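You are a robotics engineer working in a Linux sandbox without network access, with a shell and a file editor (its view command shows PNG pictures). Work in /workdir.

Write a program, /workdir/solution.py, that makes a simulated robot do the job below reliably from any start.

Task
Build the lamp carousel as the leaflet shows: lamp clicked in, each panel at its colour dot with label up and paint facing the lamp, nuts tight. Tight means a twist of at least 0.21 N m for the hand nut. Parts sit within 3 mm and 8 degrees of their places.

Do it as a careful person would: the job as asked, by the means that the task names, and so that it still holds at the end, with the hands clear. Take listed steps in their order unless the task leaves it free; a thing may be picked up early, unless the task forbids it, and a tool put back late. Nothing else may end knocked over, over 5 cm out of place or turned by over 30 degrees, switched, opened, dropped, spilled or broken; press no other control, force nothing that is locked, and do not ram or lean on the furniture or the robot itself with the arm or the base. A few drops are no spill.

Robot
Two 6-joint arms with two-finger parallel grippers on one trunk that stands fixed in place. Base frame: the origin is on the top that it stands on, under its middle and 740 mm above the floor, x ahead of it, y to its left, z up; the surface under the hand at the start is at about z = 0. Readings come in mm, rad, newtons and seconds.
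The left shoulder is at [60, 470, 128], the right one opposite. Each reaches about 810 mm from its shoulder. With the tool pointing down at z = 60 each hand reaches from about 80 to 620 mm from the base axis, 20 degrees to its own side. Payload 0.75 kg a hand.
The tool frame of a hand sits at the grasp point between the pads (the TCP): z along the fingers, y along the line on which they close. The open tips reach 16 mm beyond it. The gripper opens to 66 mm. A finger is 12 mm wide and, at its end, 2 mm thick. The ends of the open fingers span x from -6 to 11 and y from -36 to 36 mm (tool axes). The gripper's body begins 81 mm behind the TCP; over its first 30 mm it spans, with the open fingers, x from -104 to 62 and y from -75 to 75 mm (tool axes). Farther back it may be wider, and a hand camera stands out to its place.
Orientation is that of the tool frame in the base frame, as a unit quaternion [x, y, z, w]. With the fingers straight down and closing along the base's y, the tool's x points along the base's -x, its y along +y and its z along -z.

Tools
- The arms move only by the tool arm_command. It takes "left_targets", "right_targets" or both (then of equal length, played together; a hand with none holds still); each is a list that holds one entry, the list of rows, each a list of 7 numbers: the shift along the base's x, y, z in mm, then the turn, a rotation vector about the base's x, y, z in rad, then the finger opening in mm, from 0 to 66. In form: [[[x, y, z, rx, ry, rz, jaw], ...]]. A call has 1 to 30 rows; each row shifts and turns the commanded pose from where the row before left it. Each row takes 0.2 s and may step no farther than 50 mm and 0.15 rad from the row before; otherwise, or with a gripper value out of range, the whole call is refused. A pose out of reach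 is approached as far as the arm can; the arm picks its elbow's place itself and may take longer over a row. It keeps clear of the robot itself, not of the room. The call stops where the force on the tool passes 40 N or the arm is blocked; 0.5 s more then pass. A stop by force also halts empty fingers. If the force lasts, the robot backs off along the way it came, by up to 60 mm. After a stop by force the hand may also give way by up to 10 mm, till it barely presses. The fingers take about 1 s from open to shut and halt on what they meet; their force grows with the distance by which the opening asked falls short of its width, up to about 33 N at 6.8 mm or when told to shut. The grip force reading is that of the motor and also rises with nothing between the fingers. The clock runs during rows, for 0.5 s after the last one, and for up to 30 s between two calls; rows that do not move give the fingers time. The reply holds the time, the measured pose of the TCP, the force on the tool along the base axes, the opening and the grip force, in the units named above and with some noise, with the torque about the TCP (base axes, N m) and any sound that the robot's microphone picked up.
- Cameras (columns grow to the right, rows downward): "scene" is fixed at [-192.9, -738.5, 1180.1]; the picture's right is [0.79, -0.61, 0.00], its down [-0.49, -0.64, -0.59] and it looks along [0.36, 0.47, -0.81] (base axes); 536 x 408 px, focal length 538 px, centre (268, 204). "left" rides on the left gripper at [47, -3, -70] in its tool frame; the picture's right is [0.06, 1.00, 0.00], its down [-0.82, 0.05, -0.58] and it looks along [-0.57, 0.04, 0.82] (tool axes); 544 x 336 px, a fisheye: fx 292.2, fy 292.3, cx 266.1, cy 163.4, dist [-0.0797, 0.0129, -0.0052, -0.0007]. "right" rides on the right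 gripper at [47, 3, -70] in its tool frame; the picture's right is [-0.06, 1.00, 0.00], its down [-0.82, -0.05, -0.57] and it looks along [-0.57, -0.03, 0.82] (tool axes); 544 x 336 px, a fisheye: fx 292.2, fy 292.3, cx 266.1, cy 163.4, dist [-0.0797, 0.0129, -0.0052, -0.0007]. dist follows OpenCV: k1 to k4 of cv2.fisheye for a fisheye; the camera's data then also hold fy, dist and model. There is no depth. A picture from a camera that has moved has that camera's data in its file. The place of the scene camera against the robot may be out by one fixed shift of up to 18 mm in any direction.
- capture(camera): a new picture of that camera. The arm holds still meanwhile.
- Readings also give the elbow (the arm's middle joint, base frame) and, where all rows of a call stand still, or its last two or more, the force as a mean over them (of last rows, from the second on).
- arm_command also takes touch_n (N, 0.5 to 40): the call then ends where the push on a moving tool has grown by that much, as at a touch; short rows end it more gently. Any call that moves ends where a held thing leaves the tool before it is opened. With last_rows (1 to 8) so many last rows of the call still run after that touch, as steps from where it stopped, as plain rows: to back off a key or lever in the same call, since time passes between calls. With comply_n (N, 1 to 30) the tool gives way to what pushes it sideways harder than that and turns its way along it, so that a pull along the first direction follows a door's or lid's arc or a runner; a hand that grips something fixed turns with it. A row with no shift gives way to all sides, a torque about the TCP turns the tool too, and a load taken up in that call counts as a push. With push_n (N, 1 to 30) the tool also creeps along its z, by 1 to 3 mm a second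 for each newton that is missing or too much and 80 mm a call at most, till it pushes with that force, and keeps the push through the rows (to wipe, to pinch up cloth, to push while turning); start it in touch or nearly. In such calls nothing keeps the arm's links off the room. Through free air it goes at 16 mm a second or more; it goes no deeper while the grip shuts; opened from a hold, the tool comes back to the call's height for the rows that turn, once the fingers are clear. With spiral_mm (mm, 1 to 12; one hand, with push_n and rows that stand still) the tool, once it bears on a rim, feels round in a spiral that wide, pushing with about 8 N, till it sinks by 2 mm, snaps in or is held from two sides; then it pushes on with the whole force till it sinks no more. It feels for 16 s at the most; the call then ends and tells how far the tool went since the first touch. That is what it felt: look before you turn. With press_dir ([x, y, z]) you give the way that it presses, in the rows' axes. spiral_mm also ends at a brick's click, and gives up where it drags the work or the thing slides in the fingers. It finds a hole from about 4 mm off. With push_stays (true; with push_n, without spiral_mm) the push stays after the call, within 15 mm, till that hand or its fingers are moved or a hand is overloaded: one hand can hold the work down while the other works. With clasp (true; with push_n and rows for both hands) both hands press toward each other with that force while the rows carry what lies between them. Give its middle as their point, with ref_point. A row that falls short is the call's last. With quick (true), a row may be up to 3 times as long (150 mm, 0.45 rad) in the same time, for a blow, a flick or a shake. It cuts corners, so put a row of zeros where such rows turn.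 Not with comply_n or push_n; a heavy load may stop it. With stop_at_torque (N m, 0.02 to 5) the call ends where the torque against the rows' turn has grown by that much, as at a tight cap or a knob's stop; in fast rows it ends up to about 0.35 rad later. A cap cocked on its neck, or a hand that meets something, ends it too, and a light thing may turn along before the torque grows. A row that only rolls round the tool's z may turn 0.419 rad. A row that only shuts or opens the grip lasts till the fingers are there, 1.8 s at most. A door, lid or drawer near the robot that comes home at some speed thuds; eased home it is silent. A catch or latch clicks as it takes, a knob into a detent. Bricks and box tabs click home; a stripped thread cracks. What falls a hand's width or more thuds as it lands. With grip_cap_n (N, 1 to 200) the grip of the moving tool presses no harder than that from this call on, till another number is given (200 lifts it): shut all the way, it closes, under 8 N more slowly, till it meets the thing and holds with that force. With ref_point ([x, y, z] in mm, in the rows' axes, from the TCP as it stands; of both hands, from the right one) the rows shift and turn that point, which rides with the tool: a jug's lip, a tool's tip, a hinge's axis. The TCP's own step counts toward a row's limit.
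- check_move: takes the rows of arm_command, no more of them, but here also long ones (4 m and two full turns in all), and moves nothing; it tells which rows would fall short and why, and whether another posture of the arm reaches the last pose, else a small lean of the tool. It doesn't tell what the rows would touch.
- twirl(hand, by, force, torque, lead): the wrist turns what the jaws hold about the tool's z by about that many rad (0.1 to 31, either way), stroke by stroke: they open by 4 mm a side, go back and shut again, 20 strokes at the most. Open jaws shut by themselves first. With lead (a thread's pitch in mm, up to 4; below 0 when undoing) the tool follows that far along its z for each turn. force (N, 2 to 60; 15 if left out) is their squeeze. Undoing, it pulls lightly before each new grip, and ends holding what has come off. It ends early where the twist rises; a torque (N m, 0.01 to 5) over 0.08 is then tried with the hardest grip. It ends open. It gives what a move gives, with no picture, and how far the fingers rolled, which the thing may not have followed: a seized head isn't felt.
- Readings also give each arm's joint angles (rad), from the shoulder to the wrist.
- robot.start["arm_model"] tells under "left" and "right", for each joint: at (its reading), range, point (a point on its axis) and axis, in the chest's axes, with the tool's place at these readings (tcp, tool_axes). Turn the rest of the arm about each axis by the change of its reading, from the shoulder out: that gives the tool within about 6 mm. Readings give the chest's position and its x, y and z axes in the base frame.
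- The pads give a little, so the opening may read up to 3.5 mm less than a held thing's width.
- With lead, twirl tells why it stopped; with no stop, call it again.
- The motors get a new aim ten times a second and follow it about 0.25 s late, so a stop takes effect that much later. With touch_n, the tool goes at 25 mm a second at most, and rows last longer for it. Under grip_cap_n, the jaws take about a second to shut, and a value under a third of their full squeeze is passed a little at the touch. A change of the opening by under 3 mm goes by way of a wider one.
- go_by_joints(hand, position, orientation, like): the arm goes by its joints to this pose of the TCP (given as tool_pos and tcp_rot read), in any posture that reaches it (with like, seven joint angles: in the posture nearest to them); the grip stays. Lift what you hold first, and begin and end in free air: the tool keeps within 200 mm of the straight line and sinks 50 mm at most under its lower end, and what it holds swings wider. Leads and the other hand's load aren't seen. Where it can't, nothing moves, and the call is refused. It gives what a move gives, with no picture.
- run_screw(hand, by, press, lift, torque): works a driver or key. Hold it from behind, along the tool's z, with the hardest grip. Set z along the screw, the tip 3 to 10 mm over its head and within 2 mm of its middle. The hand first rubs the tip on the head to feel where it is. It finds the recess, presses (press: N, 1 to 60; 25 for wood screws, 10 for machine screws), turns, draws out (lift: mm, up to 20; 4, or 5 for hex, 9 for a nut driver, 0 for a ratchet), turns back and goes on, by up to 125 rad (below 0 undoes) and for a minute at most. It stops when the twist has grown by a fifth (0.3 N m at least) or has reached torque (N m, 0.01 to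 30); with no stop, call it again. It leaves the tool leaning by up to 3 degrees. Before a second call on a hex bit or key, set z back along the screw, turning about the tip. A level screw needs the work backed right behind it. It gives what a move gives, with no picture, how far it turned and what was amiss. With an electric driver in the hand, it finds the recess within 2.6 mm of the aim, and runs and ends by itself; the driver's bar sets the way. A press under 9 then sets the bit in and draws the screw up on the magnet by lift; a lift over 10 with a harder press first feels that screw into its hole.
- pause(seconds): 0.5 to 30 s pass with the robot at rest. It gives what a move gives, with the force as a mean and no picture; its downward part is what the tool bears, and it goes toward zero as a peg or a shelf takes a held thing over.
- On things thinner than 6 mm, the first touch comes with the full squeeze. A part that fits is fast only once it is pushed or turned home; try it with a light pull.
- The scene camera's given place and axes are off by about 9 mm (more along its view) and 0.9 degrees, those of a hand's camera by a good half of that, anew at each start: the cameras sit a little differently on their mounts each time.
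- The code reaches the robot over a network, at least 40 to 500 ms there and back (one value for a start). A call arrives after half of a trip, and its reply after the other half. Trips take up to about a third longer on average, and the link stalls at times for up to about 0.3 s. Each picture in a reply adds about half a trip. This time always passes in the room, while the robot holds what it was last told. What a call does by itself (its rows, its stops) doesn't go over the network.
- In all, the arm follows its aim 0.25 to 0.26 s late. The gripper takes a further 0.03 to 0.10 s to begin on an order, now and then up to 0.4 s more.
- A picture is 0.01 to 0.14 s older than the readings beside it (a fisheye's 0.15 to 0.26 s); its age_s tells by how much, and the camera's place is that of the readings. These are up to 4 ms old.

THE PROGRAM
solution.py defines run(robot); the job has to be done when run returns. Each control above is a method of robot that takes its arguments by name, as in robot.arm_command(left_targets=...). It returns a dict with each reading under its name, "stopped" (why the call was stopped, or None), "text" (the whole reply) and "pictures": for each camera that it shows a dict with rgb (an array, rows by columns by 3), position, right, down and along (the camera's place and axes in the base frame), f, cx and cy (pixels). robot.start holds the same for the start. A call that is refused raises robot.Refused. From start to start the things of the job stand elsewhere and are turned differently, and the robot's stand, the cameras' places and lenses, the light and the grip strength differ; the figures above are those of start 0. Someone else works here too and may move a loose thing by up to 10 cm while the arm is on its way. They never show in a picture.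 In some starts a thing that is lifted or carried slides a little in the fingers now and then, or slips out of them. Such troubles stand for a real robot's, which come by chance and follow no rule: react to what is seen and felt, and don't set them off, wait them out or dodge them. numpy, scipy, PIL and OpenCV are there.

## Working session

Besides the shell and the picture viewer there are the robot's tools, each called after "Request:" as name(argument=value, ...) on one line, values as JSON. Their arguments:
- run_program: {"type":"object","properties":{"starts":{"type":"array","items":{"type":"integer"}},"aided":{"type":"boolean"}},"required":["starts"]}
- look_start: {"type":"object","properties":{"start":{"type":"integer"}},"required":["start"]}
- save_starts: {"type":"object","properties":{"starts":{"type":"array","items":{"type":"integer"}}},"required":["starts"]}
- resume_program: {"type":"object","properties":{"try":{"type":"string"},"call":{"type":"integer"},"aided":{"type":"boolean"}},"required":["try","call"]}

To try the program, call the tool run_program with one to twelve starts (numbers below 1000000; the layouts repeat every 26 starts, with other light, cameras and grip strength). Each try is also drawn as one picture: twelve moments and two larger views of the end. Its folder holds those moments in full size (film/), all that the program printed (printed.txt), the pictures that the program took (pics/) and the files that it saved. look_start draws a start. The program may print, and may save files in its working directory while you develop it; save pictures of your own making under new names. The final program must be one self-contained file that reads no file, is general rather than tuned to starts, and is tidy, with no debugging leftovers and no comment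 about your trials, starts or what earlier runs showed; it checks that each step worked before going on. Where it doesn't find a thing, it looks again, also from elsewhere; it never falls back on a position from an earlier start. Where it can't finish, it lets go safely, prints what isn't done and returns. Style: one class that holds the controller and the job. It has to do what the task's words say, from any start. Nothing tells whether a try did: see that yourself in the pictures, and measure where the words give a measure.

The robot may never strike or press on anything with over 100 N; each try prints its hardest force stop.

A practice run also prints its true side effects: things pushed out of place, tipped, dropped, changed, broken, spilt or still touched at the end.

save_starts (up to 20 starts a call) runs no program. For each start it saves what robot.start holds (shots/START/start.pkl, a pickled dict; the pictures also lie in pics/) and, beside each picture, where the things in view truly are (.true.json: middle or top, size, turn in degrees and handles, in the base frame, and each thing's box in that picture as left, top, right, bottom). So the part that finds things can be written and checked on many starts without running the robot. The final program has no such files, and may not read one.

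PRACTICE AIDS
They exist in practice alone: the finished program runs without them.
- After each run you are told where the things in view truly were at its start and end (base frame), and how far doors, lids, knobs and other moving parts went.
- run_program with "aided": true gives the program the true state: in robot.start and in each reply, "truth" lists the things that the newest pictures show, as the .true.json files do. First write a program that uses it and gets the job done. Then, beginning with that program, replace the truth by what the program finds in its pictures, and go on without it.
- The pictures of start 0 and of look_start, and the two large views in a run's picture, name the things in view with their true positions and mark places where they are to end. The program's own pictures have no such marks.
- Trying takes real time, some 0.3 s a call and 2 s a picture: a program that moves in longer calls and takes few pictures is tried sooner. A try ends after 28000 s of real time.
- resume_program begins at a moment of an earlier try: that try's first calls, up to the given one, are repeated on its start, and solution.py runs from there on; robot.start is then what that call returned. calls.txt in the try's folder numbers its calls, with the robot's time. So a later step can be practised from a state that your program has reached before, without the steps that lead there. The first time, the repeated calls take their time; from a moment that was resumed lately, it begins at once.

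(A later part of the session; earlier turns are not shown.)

```bash
cd /workdir; cat src/f_*.py src/g_*.py
```

```text
    # ------------------------------------------------------------ finding things

    def review(self, shots):
        """Goes through earlier pictures, with the arms believed to stand as they stood then."""
        now = Record(joints=[arm.joints for arm in self.arms.values()])
        for shot in [*shots, now]:
            for arm, joints in zip(self.arms.values(), shot.joints):
                self.set_joints(arm, joints)
            if shot is not now:
                yield shot

    def camera_of(self, shot):
        return chain(shot.arm.name, shot.joints[shot.arm is self.right], shot.arm.errors)[-1] @ shot.arm.camera.local

    def family(self, thing):
        """A thing and all that rides with it."""
        return [thing] + [rider for each in self.things if each.parent is thing for rider in self.family(each)]

    def tints_at(self, shots, points, grow=1.0):
        """The mean tint at each point over the pictures that show it; grey where none does."""
        total, count, solids = np.zeros((len(points), 3)), 1e-6, self.solids(self.arms.values(), cameras=True)
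        for shot in shots:
            camera = self.camera_of(shot)
            pixels = project(shot.lens, apply(inverse(camera), points))
            seen = (in_view(shot, pixels) & ~hidden(camera[:3, 3], points, solids, grow))[:, None]
            total += seen * (tints_of(sample(shot.rgb, pixels[None])[0]).T - (0, *GREY))
            count += seen
        return total / count + (0, *GREY)

    def scan(self, shots, marks, turns, middle, reach, solids=()):
        """Tries a thing in these turns all over a patch of table, outside the solids. Returns the best score and pose."""
        groups = [(tint, np.round(apply(turns, points) / CELL).astype(int)) for tint, points in marks]
        pad, (rows, columns) = max(abs(cells[..., :2]).max() for _, cells in groups), 2 * (np.array(reach) // CELL).astype(int) + 1
        grid = np.r_[middle[:2], 0] + CELL * np.dstack([*np.indices((rows + 2 * pad, columns + 2 * pad))
                                                        - np.reshape((rows // 2 + pad, columns // 2 + pad), (2, 1, 1)),
                                                        np.zeros((rows + 2 * pad, columns + 2 * pad))])
        planes = {tint: [likeness(tints_of(shot.rgb), tint) for shot in shots] for tint, _ in marks}

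        @lru_cache(maxsize=None)
        def layer(tint, level):
            total = np.zeros(grid.shape[:2], np.complex64)
            for shot, plane in zip(shots, planes[tint]):
                camera, points = self.camera_of(shot), grid + level * CELL * Z
                pixels, coarse = project(shot.lens, apply(inverse(camera), points)), points[2::4, 2::4]
                clear = ~hidden(camera[:3, 3], coarse.reshape(-1, 3), solids, 3).reshape(coarse.shape[:2])
                total += in_view(shot, pixels) * cv2.resize(clear.astype(np.float32), grid.shape[1::-1]) * (sample(plane, pixels) + 1j)
            return total

        places = grid[pad:pad + rows, pad:pad + columns]
        free, best = clearance(places[:, :, None] + 13 * Z, 0, solids) > 12, (-1, None)
        for k, turn in enumerate(turns):
            score = free * 1.0
            for tint, cells in groups:
                total = sum(layer(tint, z)[pad + x:pad + x + rows, pad + y:pad + y + columns] for x, y, z in cells[k])
                score *= (total.real / (total.imag + 0.15 * len(cells[k]))) ** (1 / len(groups))
            if score.max() > best[0]:
                best = score.max(), pose(place=places.reshape(-1, 3)[score.argmax()]) @ turn
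        return best

    def spot(self, shots, kind, middle=TABLE[0], reach=TABLE[1], skip=(), ruled_out=()):
        """Where a thing of this kind stands clear of all others, or None."""
        marks, angles = MARKS[kind]
        turns = shift(0, 0, 14 * (kind == "ring")) @ spin(2, np.arange(*angles) * DEG)
        taken = [*ROBOT_SOLIDS, *ruled_out, *self.solids((*skip, *self.arms.values()), cameras=True)]
        score, frame = self.scan(shots, marks, turns, middle, reach, taken)
        self.note("spot", kind, round(score, 2), frame[:3, 3].round(), round(heading(frame[:3, 0]) / DEG))
        return frame if score > 0.42 else None

    def turned_to_dots(self, shot, frame):
        """The base's pose, from one that is right but for sixths of a turn; None if the dots don't tell."""
        dots = apply(frame, np.array([apply(slot, DOT) for slot in SLOTS.values()]))
        tints = self.tints_at([shot], (dots[:, None] + circles((0.1, 4), [0], 6)).reshape(-1, 3), -9).reshape(6, -1, 3)
        colours, hues = (tints[..., 1:] - GREY).mean(1), np.array(list(HUES.values())) * DEG
        fits = np.array([np.exp(-(wrapped(heading(colours) - np.roll(hues, k)) / 0.45) ** 2) @ np.minimum(length(colours) / 0.15, 1)
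                         for k in range(6)])
        self.note("dots", fits.round(1))
        return frame @ spin(2, fits.argmax() * 60 * DEG) if fits.max() > np.sort(fits)[-2] + 1.3 else None

    def find_base(self, shots):
        """Finds the base in each picture on its own, which also shows how the arms truly stand."""
        found = False
        for shot in self.review(shots):
            frame = self.spot([shot], "base", *((self.base.local[:3, 3], (90, 90)) if found else TABLE), self.things)
            frame = None if frame is None else self.turned_to_dots(shot, frame)
            if frame is not None:
                if not found:
                    self.base = self.base or self.add("base", frame, np.zeros(6))
                    self.assume(self.base, None, frame, (60, 60, 0.02, 1e-4, 1e-4, 0.2))
                self.constrain(self.base, shot.arm.camera, to_twist(inverse(self.base.local) @ frame), np.eye(6)[[0, 1, 5]], (5, 5, 0.05))
                found = self.see(shot, self.base, 0.55) or found
        return found

    def confirm(self, shots, thing):
        """Takes in all that the pictures show of a thing. Tells whether they show it, or None if none of them could."""
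        verdicts = [self.see(shot, thing, 0.6 if thing.kind == "nut" else 0.5) for shot in self.review(shots)]
        self.note("confirm", thing.name, "".join({True: "Y", False: "n", None: "."}[each] for each in verdicts))
        return verdicts.count(True) > verdicts.count(False) / 2 if set(verdicts) - {None} else None

    def find(self, shots, kind, known=None):
        """Looks for a thing that stands on the table, a new one unless one is given. Tells whether it was found."""
        thing = known or self.add(kind, shift(0, 0, -500), np.zeros(6))
        before, ruled_out = (thing.parent, thing.local), []
        for _ in range(3):
            frame = self.spot(shots, kind, *TABLE, self.family(thing) + [self.stand] * (kind == "ring"), ruled_out)
            if frame is None:
                break
            if known and kind.endswith("rack"):
                frame = frame @ spin(2, np.pi * (frame[:3, 0] @ before[1][:3, 0] < 0))
            self.assume(thing, None, frame, (4, 4, 0.02, 1e-4, 1e-4, {"nut": 0.25, "panel rack": 0.05, "lamp rack": 0.04}.get(kind, 1e-4)))
            if kind not in EDGES or self.confirm(shots, thing):
                thing.seat = seat_on(None, thing.local, 0)
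                if kind == "ring":
                    self.find_holes(shots, thing)
                return True
            ruled_out += placed(frame, [drum(8, 0, 20)])
        self.assume(thing, *before, (2, 2, 0.02, 1e-4, 1e-4, 0.02))
        if not known:
            self.things.remove(thing)
        return False

    def find_holes(self, shots, ring):
        """Turns the ring to where its holes show, and finds the stand under it."""
        angles, dents = np.arange(0, 360, 1.5) * DEG, 0
        for shot in shots:
            tints = self.tints_at([shot], apply(ring.local, ROD_CIRCLE * spin(2, angles)[:, :3, 0] + 6 * Z), -2)
            before, after = np.roll(tints, 4, 0), np.roll(tints, -4, 0)
            dent = np.minimum(length(tints - before), length(tints - after)) - length(before - after)
            dents += (np.clip(dent, 0, 0.4) * (np.minimum(before, after)[:, 1] > 0.7)).reshape(3, -1).sum(0)
        dents = dents + 0.7 * (np.roll(dents, 1) + np.roll(dents, -1))
        self.note("holes", dents.argmax() * 1.5, np.sort(dents)[[-1, -3, -6, -10]])
        self.assume(ring, None, ring.local @ spin(2, angles[dents.argmax()] - 30 * DEG), (2, 2, 0.02, 1e-4, 1e-4, 0.02))
        self.confirm(shots, ring)
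        frame = self.spot(shots, "ring stand", ring.local[:3, 3], (4, 4), self.things)
        if frame is not None:
            self.stand = self.stand or self.add("ring stand", frame, np.zeros(6))
            self.stand.local = frame

    def overlook(self, views):
        """Pictures of the table from both hands, high above it."""
        shots = []
        for arm, side in ((self.left, 1), (self.right, -1)):
            for x, y, yaw, lean in views:
                if self.travel(arm, shift(x, side * y, 330) @ pointing(-side * yaw * DEG, lean * DEG), optional=True):
                    shots.append(self.snap(arm))
            self.park(arm)
        return shots

    def survey(self):
        """Finds the base and everything that stands round it, looking from more places for what doesn't show."""
        for arm in self.arms.values():
            self.prepare(arm, self.robot.start["pictures"][arm.name])
        for arm in self.arms.values():
            self.park(arm)
        shots, rounds = self.overlook(OVERLOOKS[0]), list(OVERLOOKS[1:])

        def seek(*kinds):
            for kind in kinds:
                while not (self.find_base(shots) if kind == "base" else self.find(shots, kind)):
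                    if not rounds:
                        raise LookupError(f"didn't find the {kind}")
                    shots.extend(self.overlook(rounds.pop(0)))

        seek("base", "leaflet", "ring", "panel rack", "lamp rack")
        self.stock_lamp_rack(shots, *self.named("lamp rack"))
        panels = [self.add_rider("panel", seat_on(*self.named("panel rack"), slot, 16), (0.7, 0.8, 0.1, 0.01, 0.03, 0.015)) for slot in RACK_SLOTS]
        seek("wide tube", "narrow tube", "lid", "nut", "nut", "nut")
        self.walls = ROOM_WALLS
        self.tell_apart(shots, panels)

    def named(self, name):
        return [thing for thing in self.things if thing.name == name]

    def add_rider(self, kind, seat, sigma):
        self.add(kind, seat.local, sigma, seat.parent).seat = seat
        return self.things[-1]

    def stock_lamp_rack(self, shots, rack):
        """The lamp stands at one end of its rack, and the blue spacers beside it."""
        ends = [self.tints_at(shots, apply(rack.local @ RACK_PEGS[k], lattice([0], [0], range(40, 110, 10))))[:, 2].mean() for k in (0, 3)]
        self.note("ends", ends)
        self.assume(rack, None, rack.local @ spin(2, np.pi * (ends[0] > ends[1])), (2, 2, 0.02, 1e-4, 1e-4, 0.02))
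        self.add_rider("lamp", seat_on(rack, RACK_PEGS[0], 14), (0.5, 0.5, 0.1, 0.015, 0.015, 1e-4))
        for peg in RACK_PEGS[1:]:
            self.add_rider("spacer", seat_on(rack, peg, 30), (0.5, 0.5, 0.1, 0.01, 0.01, 1e-4))
        self.confirm(shots, rack)

    def tell_apart(self, shots, panels):
        """Finds each panel's painted side and its colour, looking from other sides until all six are told apart."""
        rack, sides, paints = panels[0].parent, spin(2, np.array([0, np.pi])), np.zeros((12, 2))
        for _ in range(6):
            faces = np.vstack([self.frame(panel) @ sides for panel in panels])
            points = apply(faces, lattice([-1.5], (-12, 0, 12), (60, 72, 84)))
            boards = [board for panel in panels for board in placed(self.frame(panel), SOLIDS["panel"])]

            def frontal(eye):
                return -(unit(eye - points[:, 4]) * faces[:, :3, 0]).sum(1)

            def liking(eye):
                return wanted @ (np.clip(frontal(eye), 0, 0.5) * (~hidden(eye, np.vstack(points), boards)).reshape(12, -1).mean(1))

            for shot in shots:
                colours = self.tints_at([shot], np.vstack(points), -0.5)[:, 1:].reshape(12, -1, 2) - GREY
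                colours = colours[range(12), np.argsort(length(colours))[:, -3]]
                better = (frontal(self.camera_of(shot)[:3, 3]) > 0.22) & (length(colours) > length(paints))
                paints[better] = colours[better]
            vivid = length(paints).reshape(6, 2)
            misses = abs(wrapped(heading(paints.reshape(6, 2, 2)[range(6), vivid.argmax(1)])[:, None] - np.array(list(HUES.values())) * DEG))
            names = linear_sum_assignment(misses ** 2)[1]
            told = (vivid.max(1) > np.maximum(0.38, 1.5 * vivid.min(1))) & (misses[range(6), names] < 28 * DEG)
            self.note("paints", vivid.T.round(2).tolist(), names, (misses[range(6), names] / DEG).round())
            if told.all():
                for panel, side, name in zip(panels, sides[vivid.argmax(1)], names):
                    panel.name, panel.local, panel.seat.local = list(HUES)[name] + " panel", panel.local @ side, panel.seat.local @ side
                return
            wanted = np.repeat(~told, 2) * np.where(length(paints) < 0.01, 1, 0.4) * np.tile(self.rng.uniform(0.5, 1, 2), 6)
            shots = [self.look_at(apply(rack.local, 70 * Z), 220, 330, liking)]
            self.confirm(shots, rack)
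        raise RuntimeError("couldn't tell the panels apart")

    def look_at(self, point, near, far, liking):
        """A picture of a point by a free hand, from where the camera's place is liked best."""
        views = [(liking((tool @ arm.camera.local)[:3, 3]), arm, tool) for arm in self.arms.values() if arm.held is None
                 for tool in self.viewpoints(arm, point, self.solids((arm,)), near, far)]
        for _, arm, tool in sorted(views, key=lambda view: -view[0])[:5]:
            if self.travel(arm, tool, optional=True):
                self.set_jaw(arm, 66)
                return self.snap(arm)
        raise RuntimeError("found no place to look from")

    # ------------------------------------------------------------ the job

    def free_spots(self, thing):
        """Seats on the bare table that both arms reach best."""
        spots = lattice(range(60, 480, 35), range(-210, 220, 35), [0])
        room = clearance(spots[:, None] + np.outer((60, 110), Z), 0, self.solids((thing, self.left, self.right)), 60)
        spots = spots[(room > 55) & (clearance(spots[:, None] + 45 * Z, 0, self.solids((thing, self.left, self.right)), 60) > 44.9)]
        reach = np.maximum(*(length(spots - shoulder) for shoulder in SHOULDER.values()))
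        return [seat_on(None, pose(place=spot), 0) for spot in spots[np.argsort(reach)[:24:2]]]

    def click_in(self, arm):
        for _ in range(4):
            if not self.clicked:
                self.push(arm, -3 * Z)
        if not self.clicked:
            raise RuntimeError("the lamp didn't click")

    def carry(self, thing, seat, stops):
        """One move of a part, to its seat or to a stop on the way there."""
        if not any(arm.held is thing for arm in self.arms.values()):
            self.move = self.plan(thing, seat, stops)
            self.note("===", thing.name, self.move.arm.name, "merit", round(self.move.merit, 3), "lean", round(np.arccos(-self.move.grip[2, 2] * 0.99999) / DEG), "final" if self.move.seat is seat else "relay")
            if self.move.merit <= 0:
                raise RuntimeError(f"no grip brings the {thing.name} to its place")
            self.park(self.other(self.move.arm))
            self.take(self.move.arm, thing, self.move.grip)
        arm, self.clicked = self.move.arm, False
        local = self.put(arm, self.move.seat)
        if self.move.seat is seat and thing.kind == "nut":
            arm.held, thing.seat = None, seat
            self.assume(thing, self.base, shift(*local[:2, 3], THREAD_START - LEAD * thing.turned)
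                        @ spin(2, heading(self.relative(thing, self.base)[:3, 0])), (0.3, 0.3, 0.3, 0.005, 0.005, 0.1))
            return
        if self.move.seat is seat and thing.kind == "lamp":
            self.click_in(arm)
        self.release(arm, self.move.seat, local)
        self.inspect(thing, local, arm)

    def inspect(self, thing, local, arm):
        """Checks that a part has stayed where a hand let go of it."""
        verdicts = []
        for looker in (self.other(arm), arm) if thing.parent else (arm,):
            shot = self.snap(looker)
            self.see(shot, self.base)
            verdicts.append(self.see(shot, thing, 0.4, spread(2, 2, 6, 0.03, 0.03, 0.03)))
            if verdicts[-1]:
                break
        miss = to_twist(inverse(local) @ thing.local)
        self.note("left", verdicts, miss * np.repeat([1, 1 / DEG], 3))
        self.real(thing)
        if thing.kind != "lamp" and (verdicts.count(False) == len(verdicts) or thing.parent and miss[2] > 4):
            thing.seat = seat_on(thing.parent, local, thing.seat.gates[0])
            raise RuntimeError(f"the {thing.name} hasn't stayed in place")

    def back_off(self, arm):
        """Opens a hand that carries nothing, and draws a hand out from between the parts."""
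        if arm.held and not self.feels(arm, arm.held):
            self.attach(arm.held, None)
            arm.held = None
        if arm.held is None and arm.jaw < 1:
            self.set_jaw(arm, arm.opening + 12)
        if self.room(arm, arm.joints, self.solids((arm, arm.held))) < 15:
            self.slide(arm, 35 * (Z if arm.held else -self.frame(arm)[:3, 2]), PINCH, free=False)

    def regroup(self, thing):
        """After a mishap: frees the hands, looks over the table and finds again whatever has moved."""
        for arm in self.arms.values():
            self.back_off(arm)
        shots = []
        missing = [each for each in self.things if each.kind in MARKS and each.kind in EDGES and each.parent is None and each is not thing]
        missing += [thing] * (thing.parent is None or thing.parent.kind != "hand")
        for views in OVERLOOKS:
            shots += self.overlook(views)
            missing = [each for each in missing if not self.find_again(shots, each)]
            if not any(each is thing or each is self.base for each in missing):
                return
        raise LookupError("lost sight of the " + ", ".join(each.name for each in missing))

    def find_again(self, shots, thing):
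        found = self.confirm(shots, thing)
        if found or thing.parent and found is None:
            return True
        if thing is self.base:
            return self.find_base(shots)
        return thing.kind in MARKS and self.find(shots, thing.kind, thing)

    def fit(self, thing, seat, stops=()):
        """Brings a part to its seat, going on from wherever a mishap leaves it."""
        trouble = None
        for _ in range(8):
            try:
                if trouble:
                    self.regroup(thing)
                trouble = None
                if thing.seat is not seat:
                    self.carry(thing, seat, [*stops, *(self.free_spots(thing) if thing.kind in STANDS_ALONE else ())])
                if thing.seat is seat:
                    if thing.kind == "nut":
                        self.screw_down(self.move.arm, thing)
                    return
            except RuntimeError as mishap:
                self.note("MISHAP", mishap)
                print(f"Trying again: {mishap}.")
                trouble = mishap
        raise RuntimeError(f"gave up on the {thing.name}")

    def fit_alike(self, kind, seats, relay):
        """Brings like parts to their seats, the one that is hardest to reach first."""
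        parts = self.named(kind)
        seats = sorted(seats, key=lambda seat: self.plan(parts[0], seat).merit)
        for k, seat in enumerate(seats):
            part = max(parts, key=lambda each: self.plan(each, seat, self.free_spots(each)[:4] * (not relay)).merit)
            parts = [each for each in parts if each is not part]
            self.fit(part, seat, seats[k + 1:] * relay)
            self.to_do.remove(kind)

    def build(self):
        """The steps of the leaflet, in its order."""
        self.survey()
        slots = {colour + " panel": seat_on(self.base, slot, HOLDER_TOP - PLATE) for colour, slot in SLOTS.items()}
        seats = {"lamp": seat_on(self.base, shift(0, 0, PLATE), SOCKET_TOP - PLATE),
                 "narrow tube": seat_on(self.base, shift(0, 0, PLATE), 126, SOCKET_TOP - PLATE),
                 "wide tube": seat_on(self.base, shift(0, 0, PLATE), 126, HUB_TOP - PLATE),
                 "lid": seat_on(self.base, shift(0, 0, 123), 19), **slots}
        while self.to_do[0] in seats:
            name = self.to_do[0]
            self.fit(*self.named(name), seats[name], [slots[each] for each in self.to_do[1:] if each in slots and name in slots])
            self.to_do.remove(name)
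        self.fit_alike("spacer", [seat_on(self.base, rod @ shift(0, 0, PLATE), ROD_TOP - PLATE) for rod in RODS], True)
        self.fit(*self.named("ring"), seat_on(self.base, shift(0, 0, 138), ROD_TOP - 138))
        self.to_do.remove("ring")
        self.fit_alike("nut", [seat_on(self.base, rod @ shift(0, 0, ROD_TOP - 3), 3, lean=7 * DEG) for rod in RODS], False)

    def withdraw(self):
        """Puts back what a hand still holds, and takes both hands away from the work."""
        for arm in self.arms.values():
            with suppress(RuntimeError, self.robot.Refused):
                if arm.held and self.feels(arm, arm.held):
                    self.release(arm, arm.held.seat, self.put(arm, arm.held.seat))
            with suppress(RuntimeError, self.robot.Refused):
                self.back_off(arm)
                self.park(arm)

    def work(self):
        try:
            self.build()
            print("The carousel is built.")
        except (RuntimeError, LookupError, self.robot.Refused) as reason:
            self.note(__import__("traceback").format_exc())
            print(f"Stopped: {reason}. Not done: {', '.join(self.to_do)}.")
        self.withdraw()


def run(robot):
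    Builder(robot).work()
```

```bash
cd /workdir; cat src/x_dev.py; cat tools/seg.py tools/crop.py tools/rp.py tmp/mk.sh tmp/common.py tmp/j.py
```

```text
# ================= dev harness
import pickle, time, os, traceback, copy
cv2.setNumThreads(1)
np.set_printoptions(precision=2, suppress=True, linewidth=220)


class Tap:
    def __init__(s, robot):
        s.r = robot; s.start = robot.start; s.Refused = getattr(robot, 'Refused', KeyError); s.n = 0; s.log = []; s.truth = {}; s.events = []; s.t = 0; s.fr = []

    def __getattr__(s, name):
        if name.startswith('_'): raise AttributeError(name)
        def call(**k):
            r = getattr(s.r, name)(**k); s.n += 1; s.t = r.get('time_s', s.t)
            if r.get('heard') or r.get('stopped'): s.events.append((s.n, r.get('heard'), r.get('stopped')))
            s.log.append((s.n, name, k, {a: b for a, b in r.items() if a != 'pictures'}))
            if 'truth' in r and name == 'capture': s.truth = r['truth']
            return r
        return call


def overlay(shot, marks, sc=2):
    im = cv2.resize(shot.lens['rgb'][:, :, ::-1], None, fx=sc, fy=sc, interpolation=cv2.INTER_CUBIC).copy()
    for name, uv, fits in marks:
        for p, f in zip(uv, fits):
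            cv2.circle(im, tuple(np.round(((p + 0.5) * sc - 0.5) * 16).astype(int)), 14, (0, 255, 0) if f > .5 else (255, 0, 255), -1, cv2.LINE_AA, 4)
    return cv2.rotate(im, cv2.ROTATE_180)


class Dev(Builder):
    quiet = False; files = True

    def __init__(s, robot):
        s.out = open('dev.txt', 'a') if s.files else None; s.shot = None
        Builder.__init__(s, robot if isinstance(robot, Tap) else Tap(robot))

    def note(s, *a):
        while getattr(s.robot, 'events', None): s.note('EVENT', s.robot.events.pop(0))
        t = f'[{s.robot.n} {s.robot.t:.0f}s cpu{time.process_time():.0f}] ' + ' '.join(str(x) for x in a)
        if s.out: s.out.write(t + '\n'); s.out.flush()
        elif not s.quiet: print(t)

    def state(s):
        return {k: v for k, v in s.__dict__.items() if k not in ('robot', 'out', 'shot')}

    def flush_shot(s):
        if s.shot is not None and s.files:
            os.makedirs('ov', exist_ok=True); cv2.imwrite(f'ov/{s.shot.n:04d}.jpg', overlay(s.shot, s.shot.marks), [1, 88])
        s.shot = None

    def prepare(s, arm, picture):
        s.flush_shot()
        if s.files:
            os.makedirs('st', exist_ok=True); pickle.dump((s.state(), arm.name, picture), open(f'st/{s.robot.n:04d}.pkl', 'wb'))
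        shot = Builder.prepare(s, arm, picture); s.mark(shot); return shot

    def mark(s, shot):
        if not hasattr(shot, 'marks'): shot.marks = []; shot.n = s.robot.n; s.shot = shot

    def match(s, shot, thing, *a, **k):
        s.mark(shot); fr = s.relative(thing, shot.arm.camera); sg = np.sqrt(np.diag(s.doubt(thing, shot.arm.camera)))
        f = Builder.match(s, shot, thing, *a, **k)
        if f is not None:
            shot.marks.append((thing.name, project(shot.lens, apply(fr @ from_twist(f.twist), f.edges[:, :3])), f.fits))
            if thing.kind != 'hand' or f.share < 0.8:
                s.note(f'  {shot.arm.name[0]} sees {thing.name} n{len(f.edges)} sh{f.share:.2f} sur{f.surprise:.1f}', f.twist[:3].round(1), (f.twist[3:] / DEG).round(1), 'sg', sg[:3].round(1), (sg[3:] / DEG).round(1))
        else: s.note(f'  {shot.arm.name[0]} no view of {thing.name}')
        return f

    def travel(s, arm, tool, **k):
        r = Builder.travel(s, arm, tool, **k)
        e = to_twist(inverse(tool) @ s.frame(arm))
        s.note('travel', arm.name[0], tool[:3, 3].round(), 'q', arm.joints, 'miss', e[:3].round(1), (e[3:] / DEG).round(1), '' if r else 'NO WAY'); return r

    def slide(s, arm, way, point=(0, 0, 0), *a, **k):
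        p = apply(s.frame(arm), point); Builder.slide(s, arm, way, point, *a, **k)
        s.note('slide', arm.name[0], way.round(1), 'miss', (apply(s.frame(arm), point) - p - way).round(1))

    def learn_lag(s, arm, joints, aims, turned, free):
        s.robot.fr.append((s.robot.n, arm.name, joints, aims, arm.joints, free, arm.in_step, arm.held.kind if arm.held else None, arm.lag.copy()))
        Builder.learn_lag(s, arm, joints, aims, turned, free)

    def set_jaw(s, arm, *a, **k):
        Builder.set_jaw(s, arm, *a, **k); s.note('jaw', arm.name[0], arm.jaw, '->', arm.opening, s.reply[arm.name + '_gripper_force'])

    def save(s, tag):
        pickle.dump((s.state(), s.robot.n), open(f'ck_{tag}.pkl', 'wb')); s.note('CHECKPOINT', tag)

    @classmethod
    def resume(c, robot, path):
        s = c.__new__(c); s.out = open('dev.txt', 'a'); s.shot = None; s.robot = Tap(robot)
        st, s.robot.n = pickle.load(open('/workdir/runs/' + path, 'rb')); s.__dict__.update(st); return s

    def real(s, thing):
        names = {'lamp': 'xenon lamp', 'narrow tube': 'narrow filter tube', 'wide tube': 'wide filter tube', 'lid': 'filter lid', 'spacer': 'spacer tube', 'ring': 'top ring', 'nut': 'hand nut', 'base': 'carousel base'}
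        name = names.get(thing.kind) or thing.name.replace('panel', 'exposure panel')
        tr = s.robot.truth; tr = tr['things'] if isinstance(tr, dict) and tr else tr
        s.note('TRUE', thing.name, [(t['centre'], t['yaw'], t['tilt']) for t in tr if t['name'] == name], 'est', s.frame(thing)[:3, 3].round(1))

    def finish(s):
        s.flush_shot(); pickle.dump(s.robot.log, open('log.pkl', 'wb')); pickle.dump(s.robot.fr, open('fr.pkl', 'wb'))

    def from_truth(s, truth):
        tr = {}
        for t in (truth['things'] if isinstance(truth, dict) else truth): tr.setdefault(t['name'], []).append(t)
        at = lambda t, a=0, z=0: shift(t['centre'][0], t['centre'][1], z) @ spin(2, (t['yaw'] + a) * DEG)
        flat = lambda d, a: (d, d, 0.02, 1e-4, 1e-4, a * DEG)
        s.base = s.add('base', at(tr['carousel base'][0], 90), flat(2, 1))
        P = np.array([tr[c + ' exposure panel'][0]['centre'] for c in ('yellow', 'blue', 'purple', 'orange') if c + ' exposure panel' in tr])
        t = tr['red exposure panel'][0]; s.panel_rack = s.add('panel rack', at(t, 90) @ shift(-38, 0, 0), flat(3, 1))
        s.panels = {c: s.add('panel', sl, (0.7, 0.8, 0.1, 0.01, 0.03, 0.015), s.panel_rack, c + ' panel') for c, sl in zip(('yellow', 'green', 'blue', 'purple', 'red', 'orange'), RACK_SLOTS)}
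        s.lamp_rack = s.add('lamp rack', at(tr['xenon lamp'][0], 90) @ shift(0, -78, 0), flat(2, 1))
        s.lamp = s.add('lamp', RACK_PEGS[0], (0.5, 0.5, 0.1, 0.015, 0.015, 1e-4), s.lamp_rack)
        s.spacers = [s.add('spacer', p, (0.5, 0.5, 0.1, 0.01, 0.01, 1e-4), s.lamp_rack) for p in RACK_PEGS[1:]]
        s.narrow = s.add('narrow tube', at(tr['narrow filter tube'][0]), flat(2, 0.01))
        s.wide = s.add('wide tube', at(tr['wide filter tube'][0]), flat(2, 0.01))
        s.lid = s.add('lid', at(tr['filter lid'][0]), flat(2, 0.01))
        s.ring = s.add('ring', at(tr['top ring'][0], 90, 14), flat(2, 1))
        s.nuts = [s.add('nut', at(t), flat(2, 0.01)) for t in tr.get('hand nut', [])]
        s.walls = ROOM_WALLS
        for t in s.things: t.seat = seat_on(t.parent, t.local, {'lamp': 14, 'spacer': 30, 'panel': 16}.get(t.kind, 0))
import sys,re
run,a,b=sys.argv[1],int(sys.argv[2]),int(sys.argv[3]); skip=sys.argv[4] if len(sys.argv)>4 else 'NOTHING'
for l in open(f'/workdir/runs/{run}/dev.txt'):
    m=re.match(r'\[(\d+) ',l)
    if m and a<=int(m.group(1))<=b and not re.search(skip,l) and not re.search('sees (left|right)',l):
        t=re.sub(r'^\[(\d+) \d+s cpu\d+\]',r'\1',l.rstrip()); t=re.sub(r' +',' ',t).replace('[ ','[').replace(' ]',']').replace('. ',' ').replace('.]',']').replace(', ',' '); print(t[:170])
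# crop.py out half scale cols kind run:n ... : crops round a thing (believed pose), with its believed edges
import sys; sys.path.insert(0,'/workdir/tools')
from st import *
Dev.quiet=True
def crop(run,n,kind,half,sc,gamma=0.7,draw=True):
    b,s=load(run,n); held=[a.held for a in b.arms.values() if a.held and a.held.kind==kind]
    c=held or [t for t in b.things if t.kind==kind or t.name==kind]
    cam=b.frame(s.arm.camera); mid=lambda t: project(s.lens,apply(inverse(cam)@b.frame(t),SOLIDS[t.kind][-1].frame[:3,3]))
    t=min(c,key=lambda t:length(mid(t)-(272,168))); u,v=np.clip(mid(t),half,(544-half,336-half)).astype(int)
    im=cv2.resize((255*(s.lens['rgb'][v-half:v+half,u-half:u+half,::-1]/255.)**gamma).astype(np.uint8),None,fx=sc,fy=sc,interpolation=cv2.INTER_CUBIC)
    if draw:
        e=b.visible_edges(t,cam,b.solids((t,s.arm),cameras=True))
        for p in project(s.lens,apply(inverse(cam)@b.frame(t),e[:,:3])): cv2.circle(im,tuple((((p-(u-half,v-half)+.5)*sc-.5)*16).round().astype(int)),20,(0,255,255),-1,cv2.LINE_AA,4)
        for a in b.arms.values():
            tips=np.array([(x,sd*(a.opening/2+y),z) for sd in (-1,1) for x,y,z in [(-2,0,16),(7.8,0,16),(7.8,1.9,16),(-2,1.9,16),(-11.3,2.5,-9.5),(13.4,14.1,-12)]])
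            for p in project(s.lens,apply(inverse(cam)@b.frame(a),tips)): cv2.circle(im,tuple((((p-(u-half,v-half)+.5)*sc-.5)*16).round().astype(int)),30,(0,0,255),-1,cv2.LINE_AA,4)
        for th in [b.base]:
            P=np.vstack([apply(r,circles([4],[153],16)) for r in RODS])
            for p in project(s.lens,apply(inverse(cam)@b.frame(th),P)): cv2.circle(im,tuple((((p-(u-half,v-half)+.5)*sc-.5)*16).round().astype(int)),16,(255,0,0),-1,cv2.LINE_AA,4)
    return cv2.rotate(im,cv2.ROTATE_180)
if __name__=='__main__':
    half,sc,cols,kind=int(sys.argv[1]),float(sys.argv[2]),int(sys.argv[3]),sys.argv[4]; L=[]
    for a in sys.argv[5:]:
        if ':' in a: run,a=a.split(':'); run=run.replace('_','_start')
        L.append((run,int(a)))
    mont([crop(r,n,kind,half,sc) for r,n in L],'/workdir/tmp/m.png',cols,labels=[f'{r[-2:]}:{n}' for r,n in L])
# rp.py run n0 n1 : replays held-part pictures from state n0 on, with the present code, and compares with the truth
import sys; sys.path.insert(0,'/workdir/tools')
from st import *
from crop import crop
Dev.quiet=True
def picture(run,n): return pickle.load(open(f'/workdir/runs/{run}/st/{n:04d}.pkl','rb'))[1:]
def cut(b,s,t,half=45,sc=3):
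    u,v=np.clip(project(s.lens,apply(b.relative(t,s.arm.camera),8*Z)),half,(544-half,336-half)).astype(int)
    im=cv2.resize((255*(s.lens['rgb'][v-half:v+half,u-half:u+half,::-1]/255.)**0.7).astype(np.uint8),None,fx=sc,fy=sc,interpolation=cv2.INTER_CUBIC)
    for name,uv,fits in s.marks:
        if name in('left','right'): continue
        for p,f in zip(uv,fits): cv2.circle(im,tuple((((p-(u-half,v-half)+.5)*sc-.5)*16).round().astype(int)),18,(0,255,0) if f>.5 else (255,0,255),-1,cv2.LINE_AA,4)
    return cv2.rotate(im,cv2.ROTATE_180)
def replay(run,n0,n1,also=('ring',)):
    L=log(run); b,s=load(run,n0); arm=[a for a in b.arms.values() if a.held][0]; t=arm.held; ims=[]
    b.loosen(t,b.play(arm,1.5,0.3,0.02,0.01)+spread(0,0,0,0,0,0.1))
    for n,name,k,r in L:
        if not n0<=n<=n1: continue
        if name!='capture': b.read(r); continue
        side,pic=picture(run,n); a=b.arms[side]; a.joints=solve_joints(side,b.camera_reading(pic)@inverse(a.mount))[0]; s=b.prepare(a,pic)
        v=[b.see(s,x,0.45) for x in [b.base]+[y for nm in also for y in b.named(nm)]]+[b.check_load(arm,s)]
        tr=r['truth']; B=[x for x in tr if x['name']=='carousel base']; e=b.relative(t,b.base)@np.r_[0,0,8,1]; err=''
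        if B:
            Bf=shift(*B[0]['centre'][:2],0)@spin(2,(B[0]['yaw']+90)*DEG); c=[apply(inverse(Bf),x['centre']) for x in tr if x['name']=='hand nut']
            if c: err=(e[:3]-min(c,key=lambda p:length(p-e[:3]))).round(1)
        print(run[-2:],n,side[0],v,'sh',[round(m[2].mean(),2) for m in s.marks if m[0] not in('left','right')],'in hand',apply(t.local,8*Z).round(1),'tilt',round(tilt(b.frame(t))/DEG,1),'err',err)
        ims.append((f'{run[-2:]}:{n}{side[0]}',cut(b,s,t)))
    return ims
if __name__=='__main__':
    ims=[]
    for a in sys.argv[1:]:
        run,n0,n1=a.split(':'); ims+=replay(run.replace('_','_start'),int(n0),int(n1))
    mont([i for _,i in ims],'/workdir/tmp/m.png',7,labels=[l for l,_ in ims])
cd /workdir; cat tmp/common.py tmp/j.py > tmp/job.py; python3 tools/build.py tmp/job.py; python3 -c "import ast;ast.parse(open('solution.py').read())"; date

def layout_of(robot):
    import json, glob
    tr = robot.start['truth']; tr = tr['things'] if isinstance(tr, dict) else tr
    B = [t for t in tr if t['name'] == 'carousel base'][0]['centre'][:2]; R = [t for t in tr if t['name'] == 'top ring'][0]['centre'][:2]
    return int(np.argmin(length(np.array(LAYOUTS) - (B + R))))


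def dev_run(robot, job, cls=None):
    b = (cls or Dev)(robot); pickle.dump(robot.start, open('start.pkl', 'wb'))
    try: job(b)
    except Exception as e:
        b.note(traceback.format_exc()); print('FAILED', repr(e))
    print('left to do', b.to_do, 'calls', b.robot.n, 'cpu', round(time.process_time()))
    b.finish()
LAYOUTS = [[191.0, -5.0, 323.0, 326.0], [290.0, -11.0, 465.0, 264.0], [249.0, -23.0, 416.0, 347.0], [270.0, -21.0, 427.0, 294.0], [284.0, -12.0, 486.0, 298.0], [267.0, -5.0, 436.0, 313.0], [237.0, 39.0, 415.0, 366.0], [210.0, -27.0, 404.0, 282.0], [261.0, -25.0, 485.0, 308.0], [254.0, -12.0, 448.0, 298.0], [285.0, 0.0, 435.0, 285.0], [215.0, 34.0, 418.0, 351.0], [285.0, 0.0, 505.0, 280.0], [284.0, 42.0, 425.0, 336.0], [287.0, -61.0, 439.0, 222.0], [346.0, -65.0, 496.0, 228.0], [322.0, -15.0, 469.0, 299.0], [304.0, -8.0, 478.0, 291.0], [281.0, -7.0, 477.0, 280.0], [268.0, -12.0, 438.0, 272.0], [322.0, -19.0, 494.0, 295.0], [285.0, 0.0, 451.0, 279.0], [263.0, -20.0, 467.0, 277.0], [249.0, -20.0, 447.0, 316.0], [285.0, -100.0, 470.0, 220.0], [308.0, 32.0, 428.0, 341.0]]


def run(robot):
    dev_run(robot, lambda b: b.work())
```

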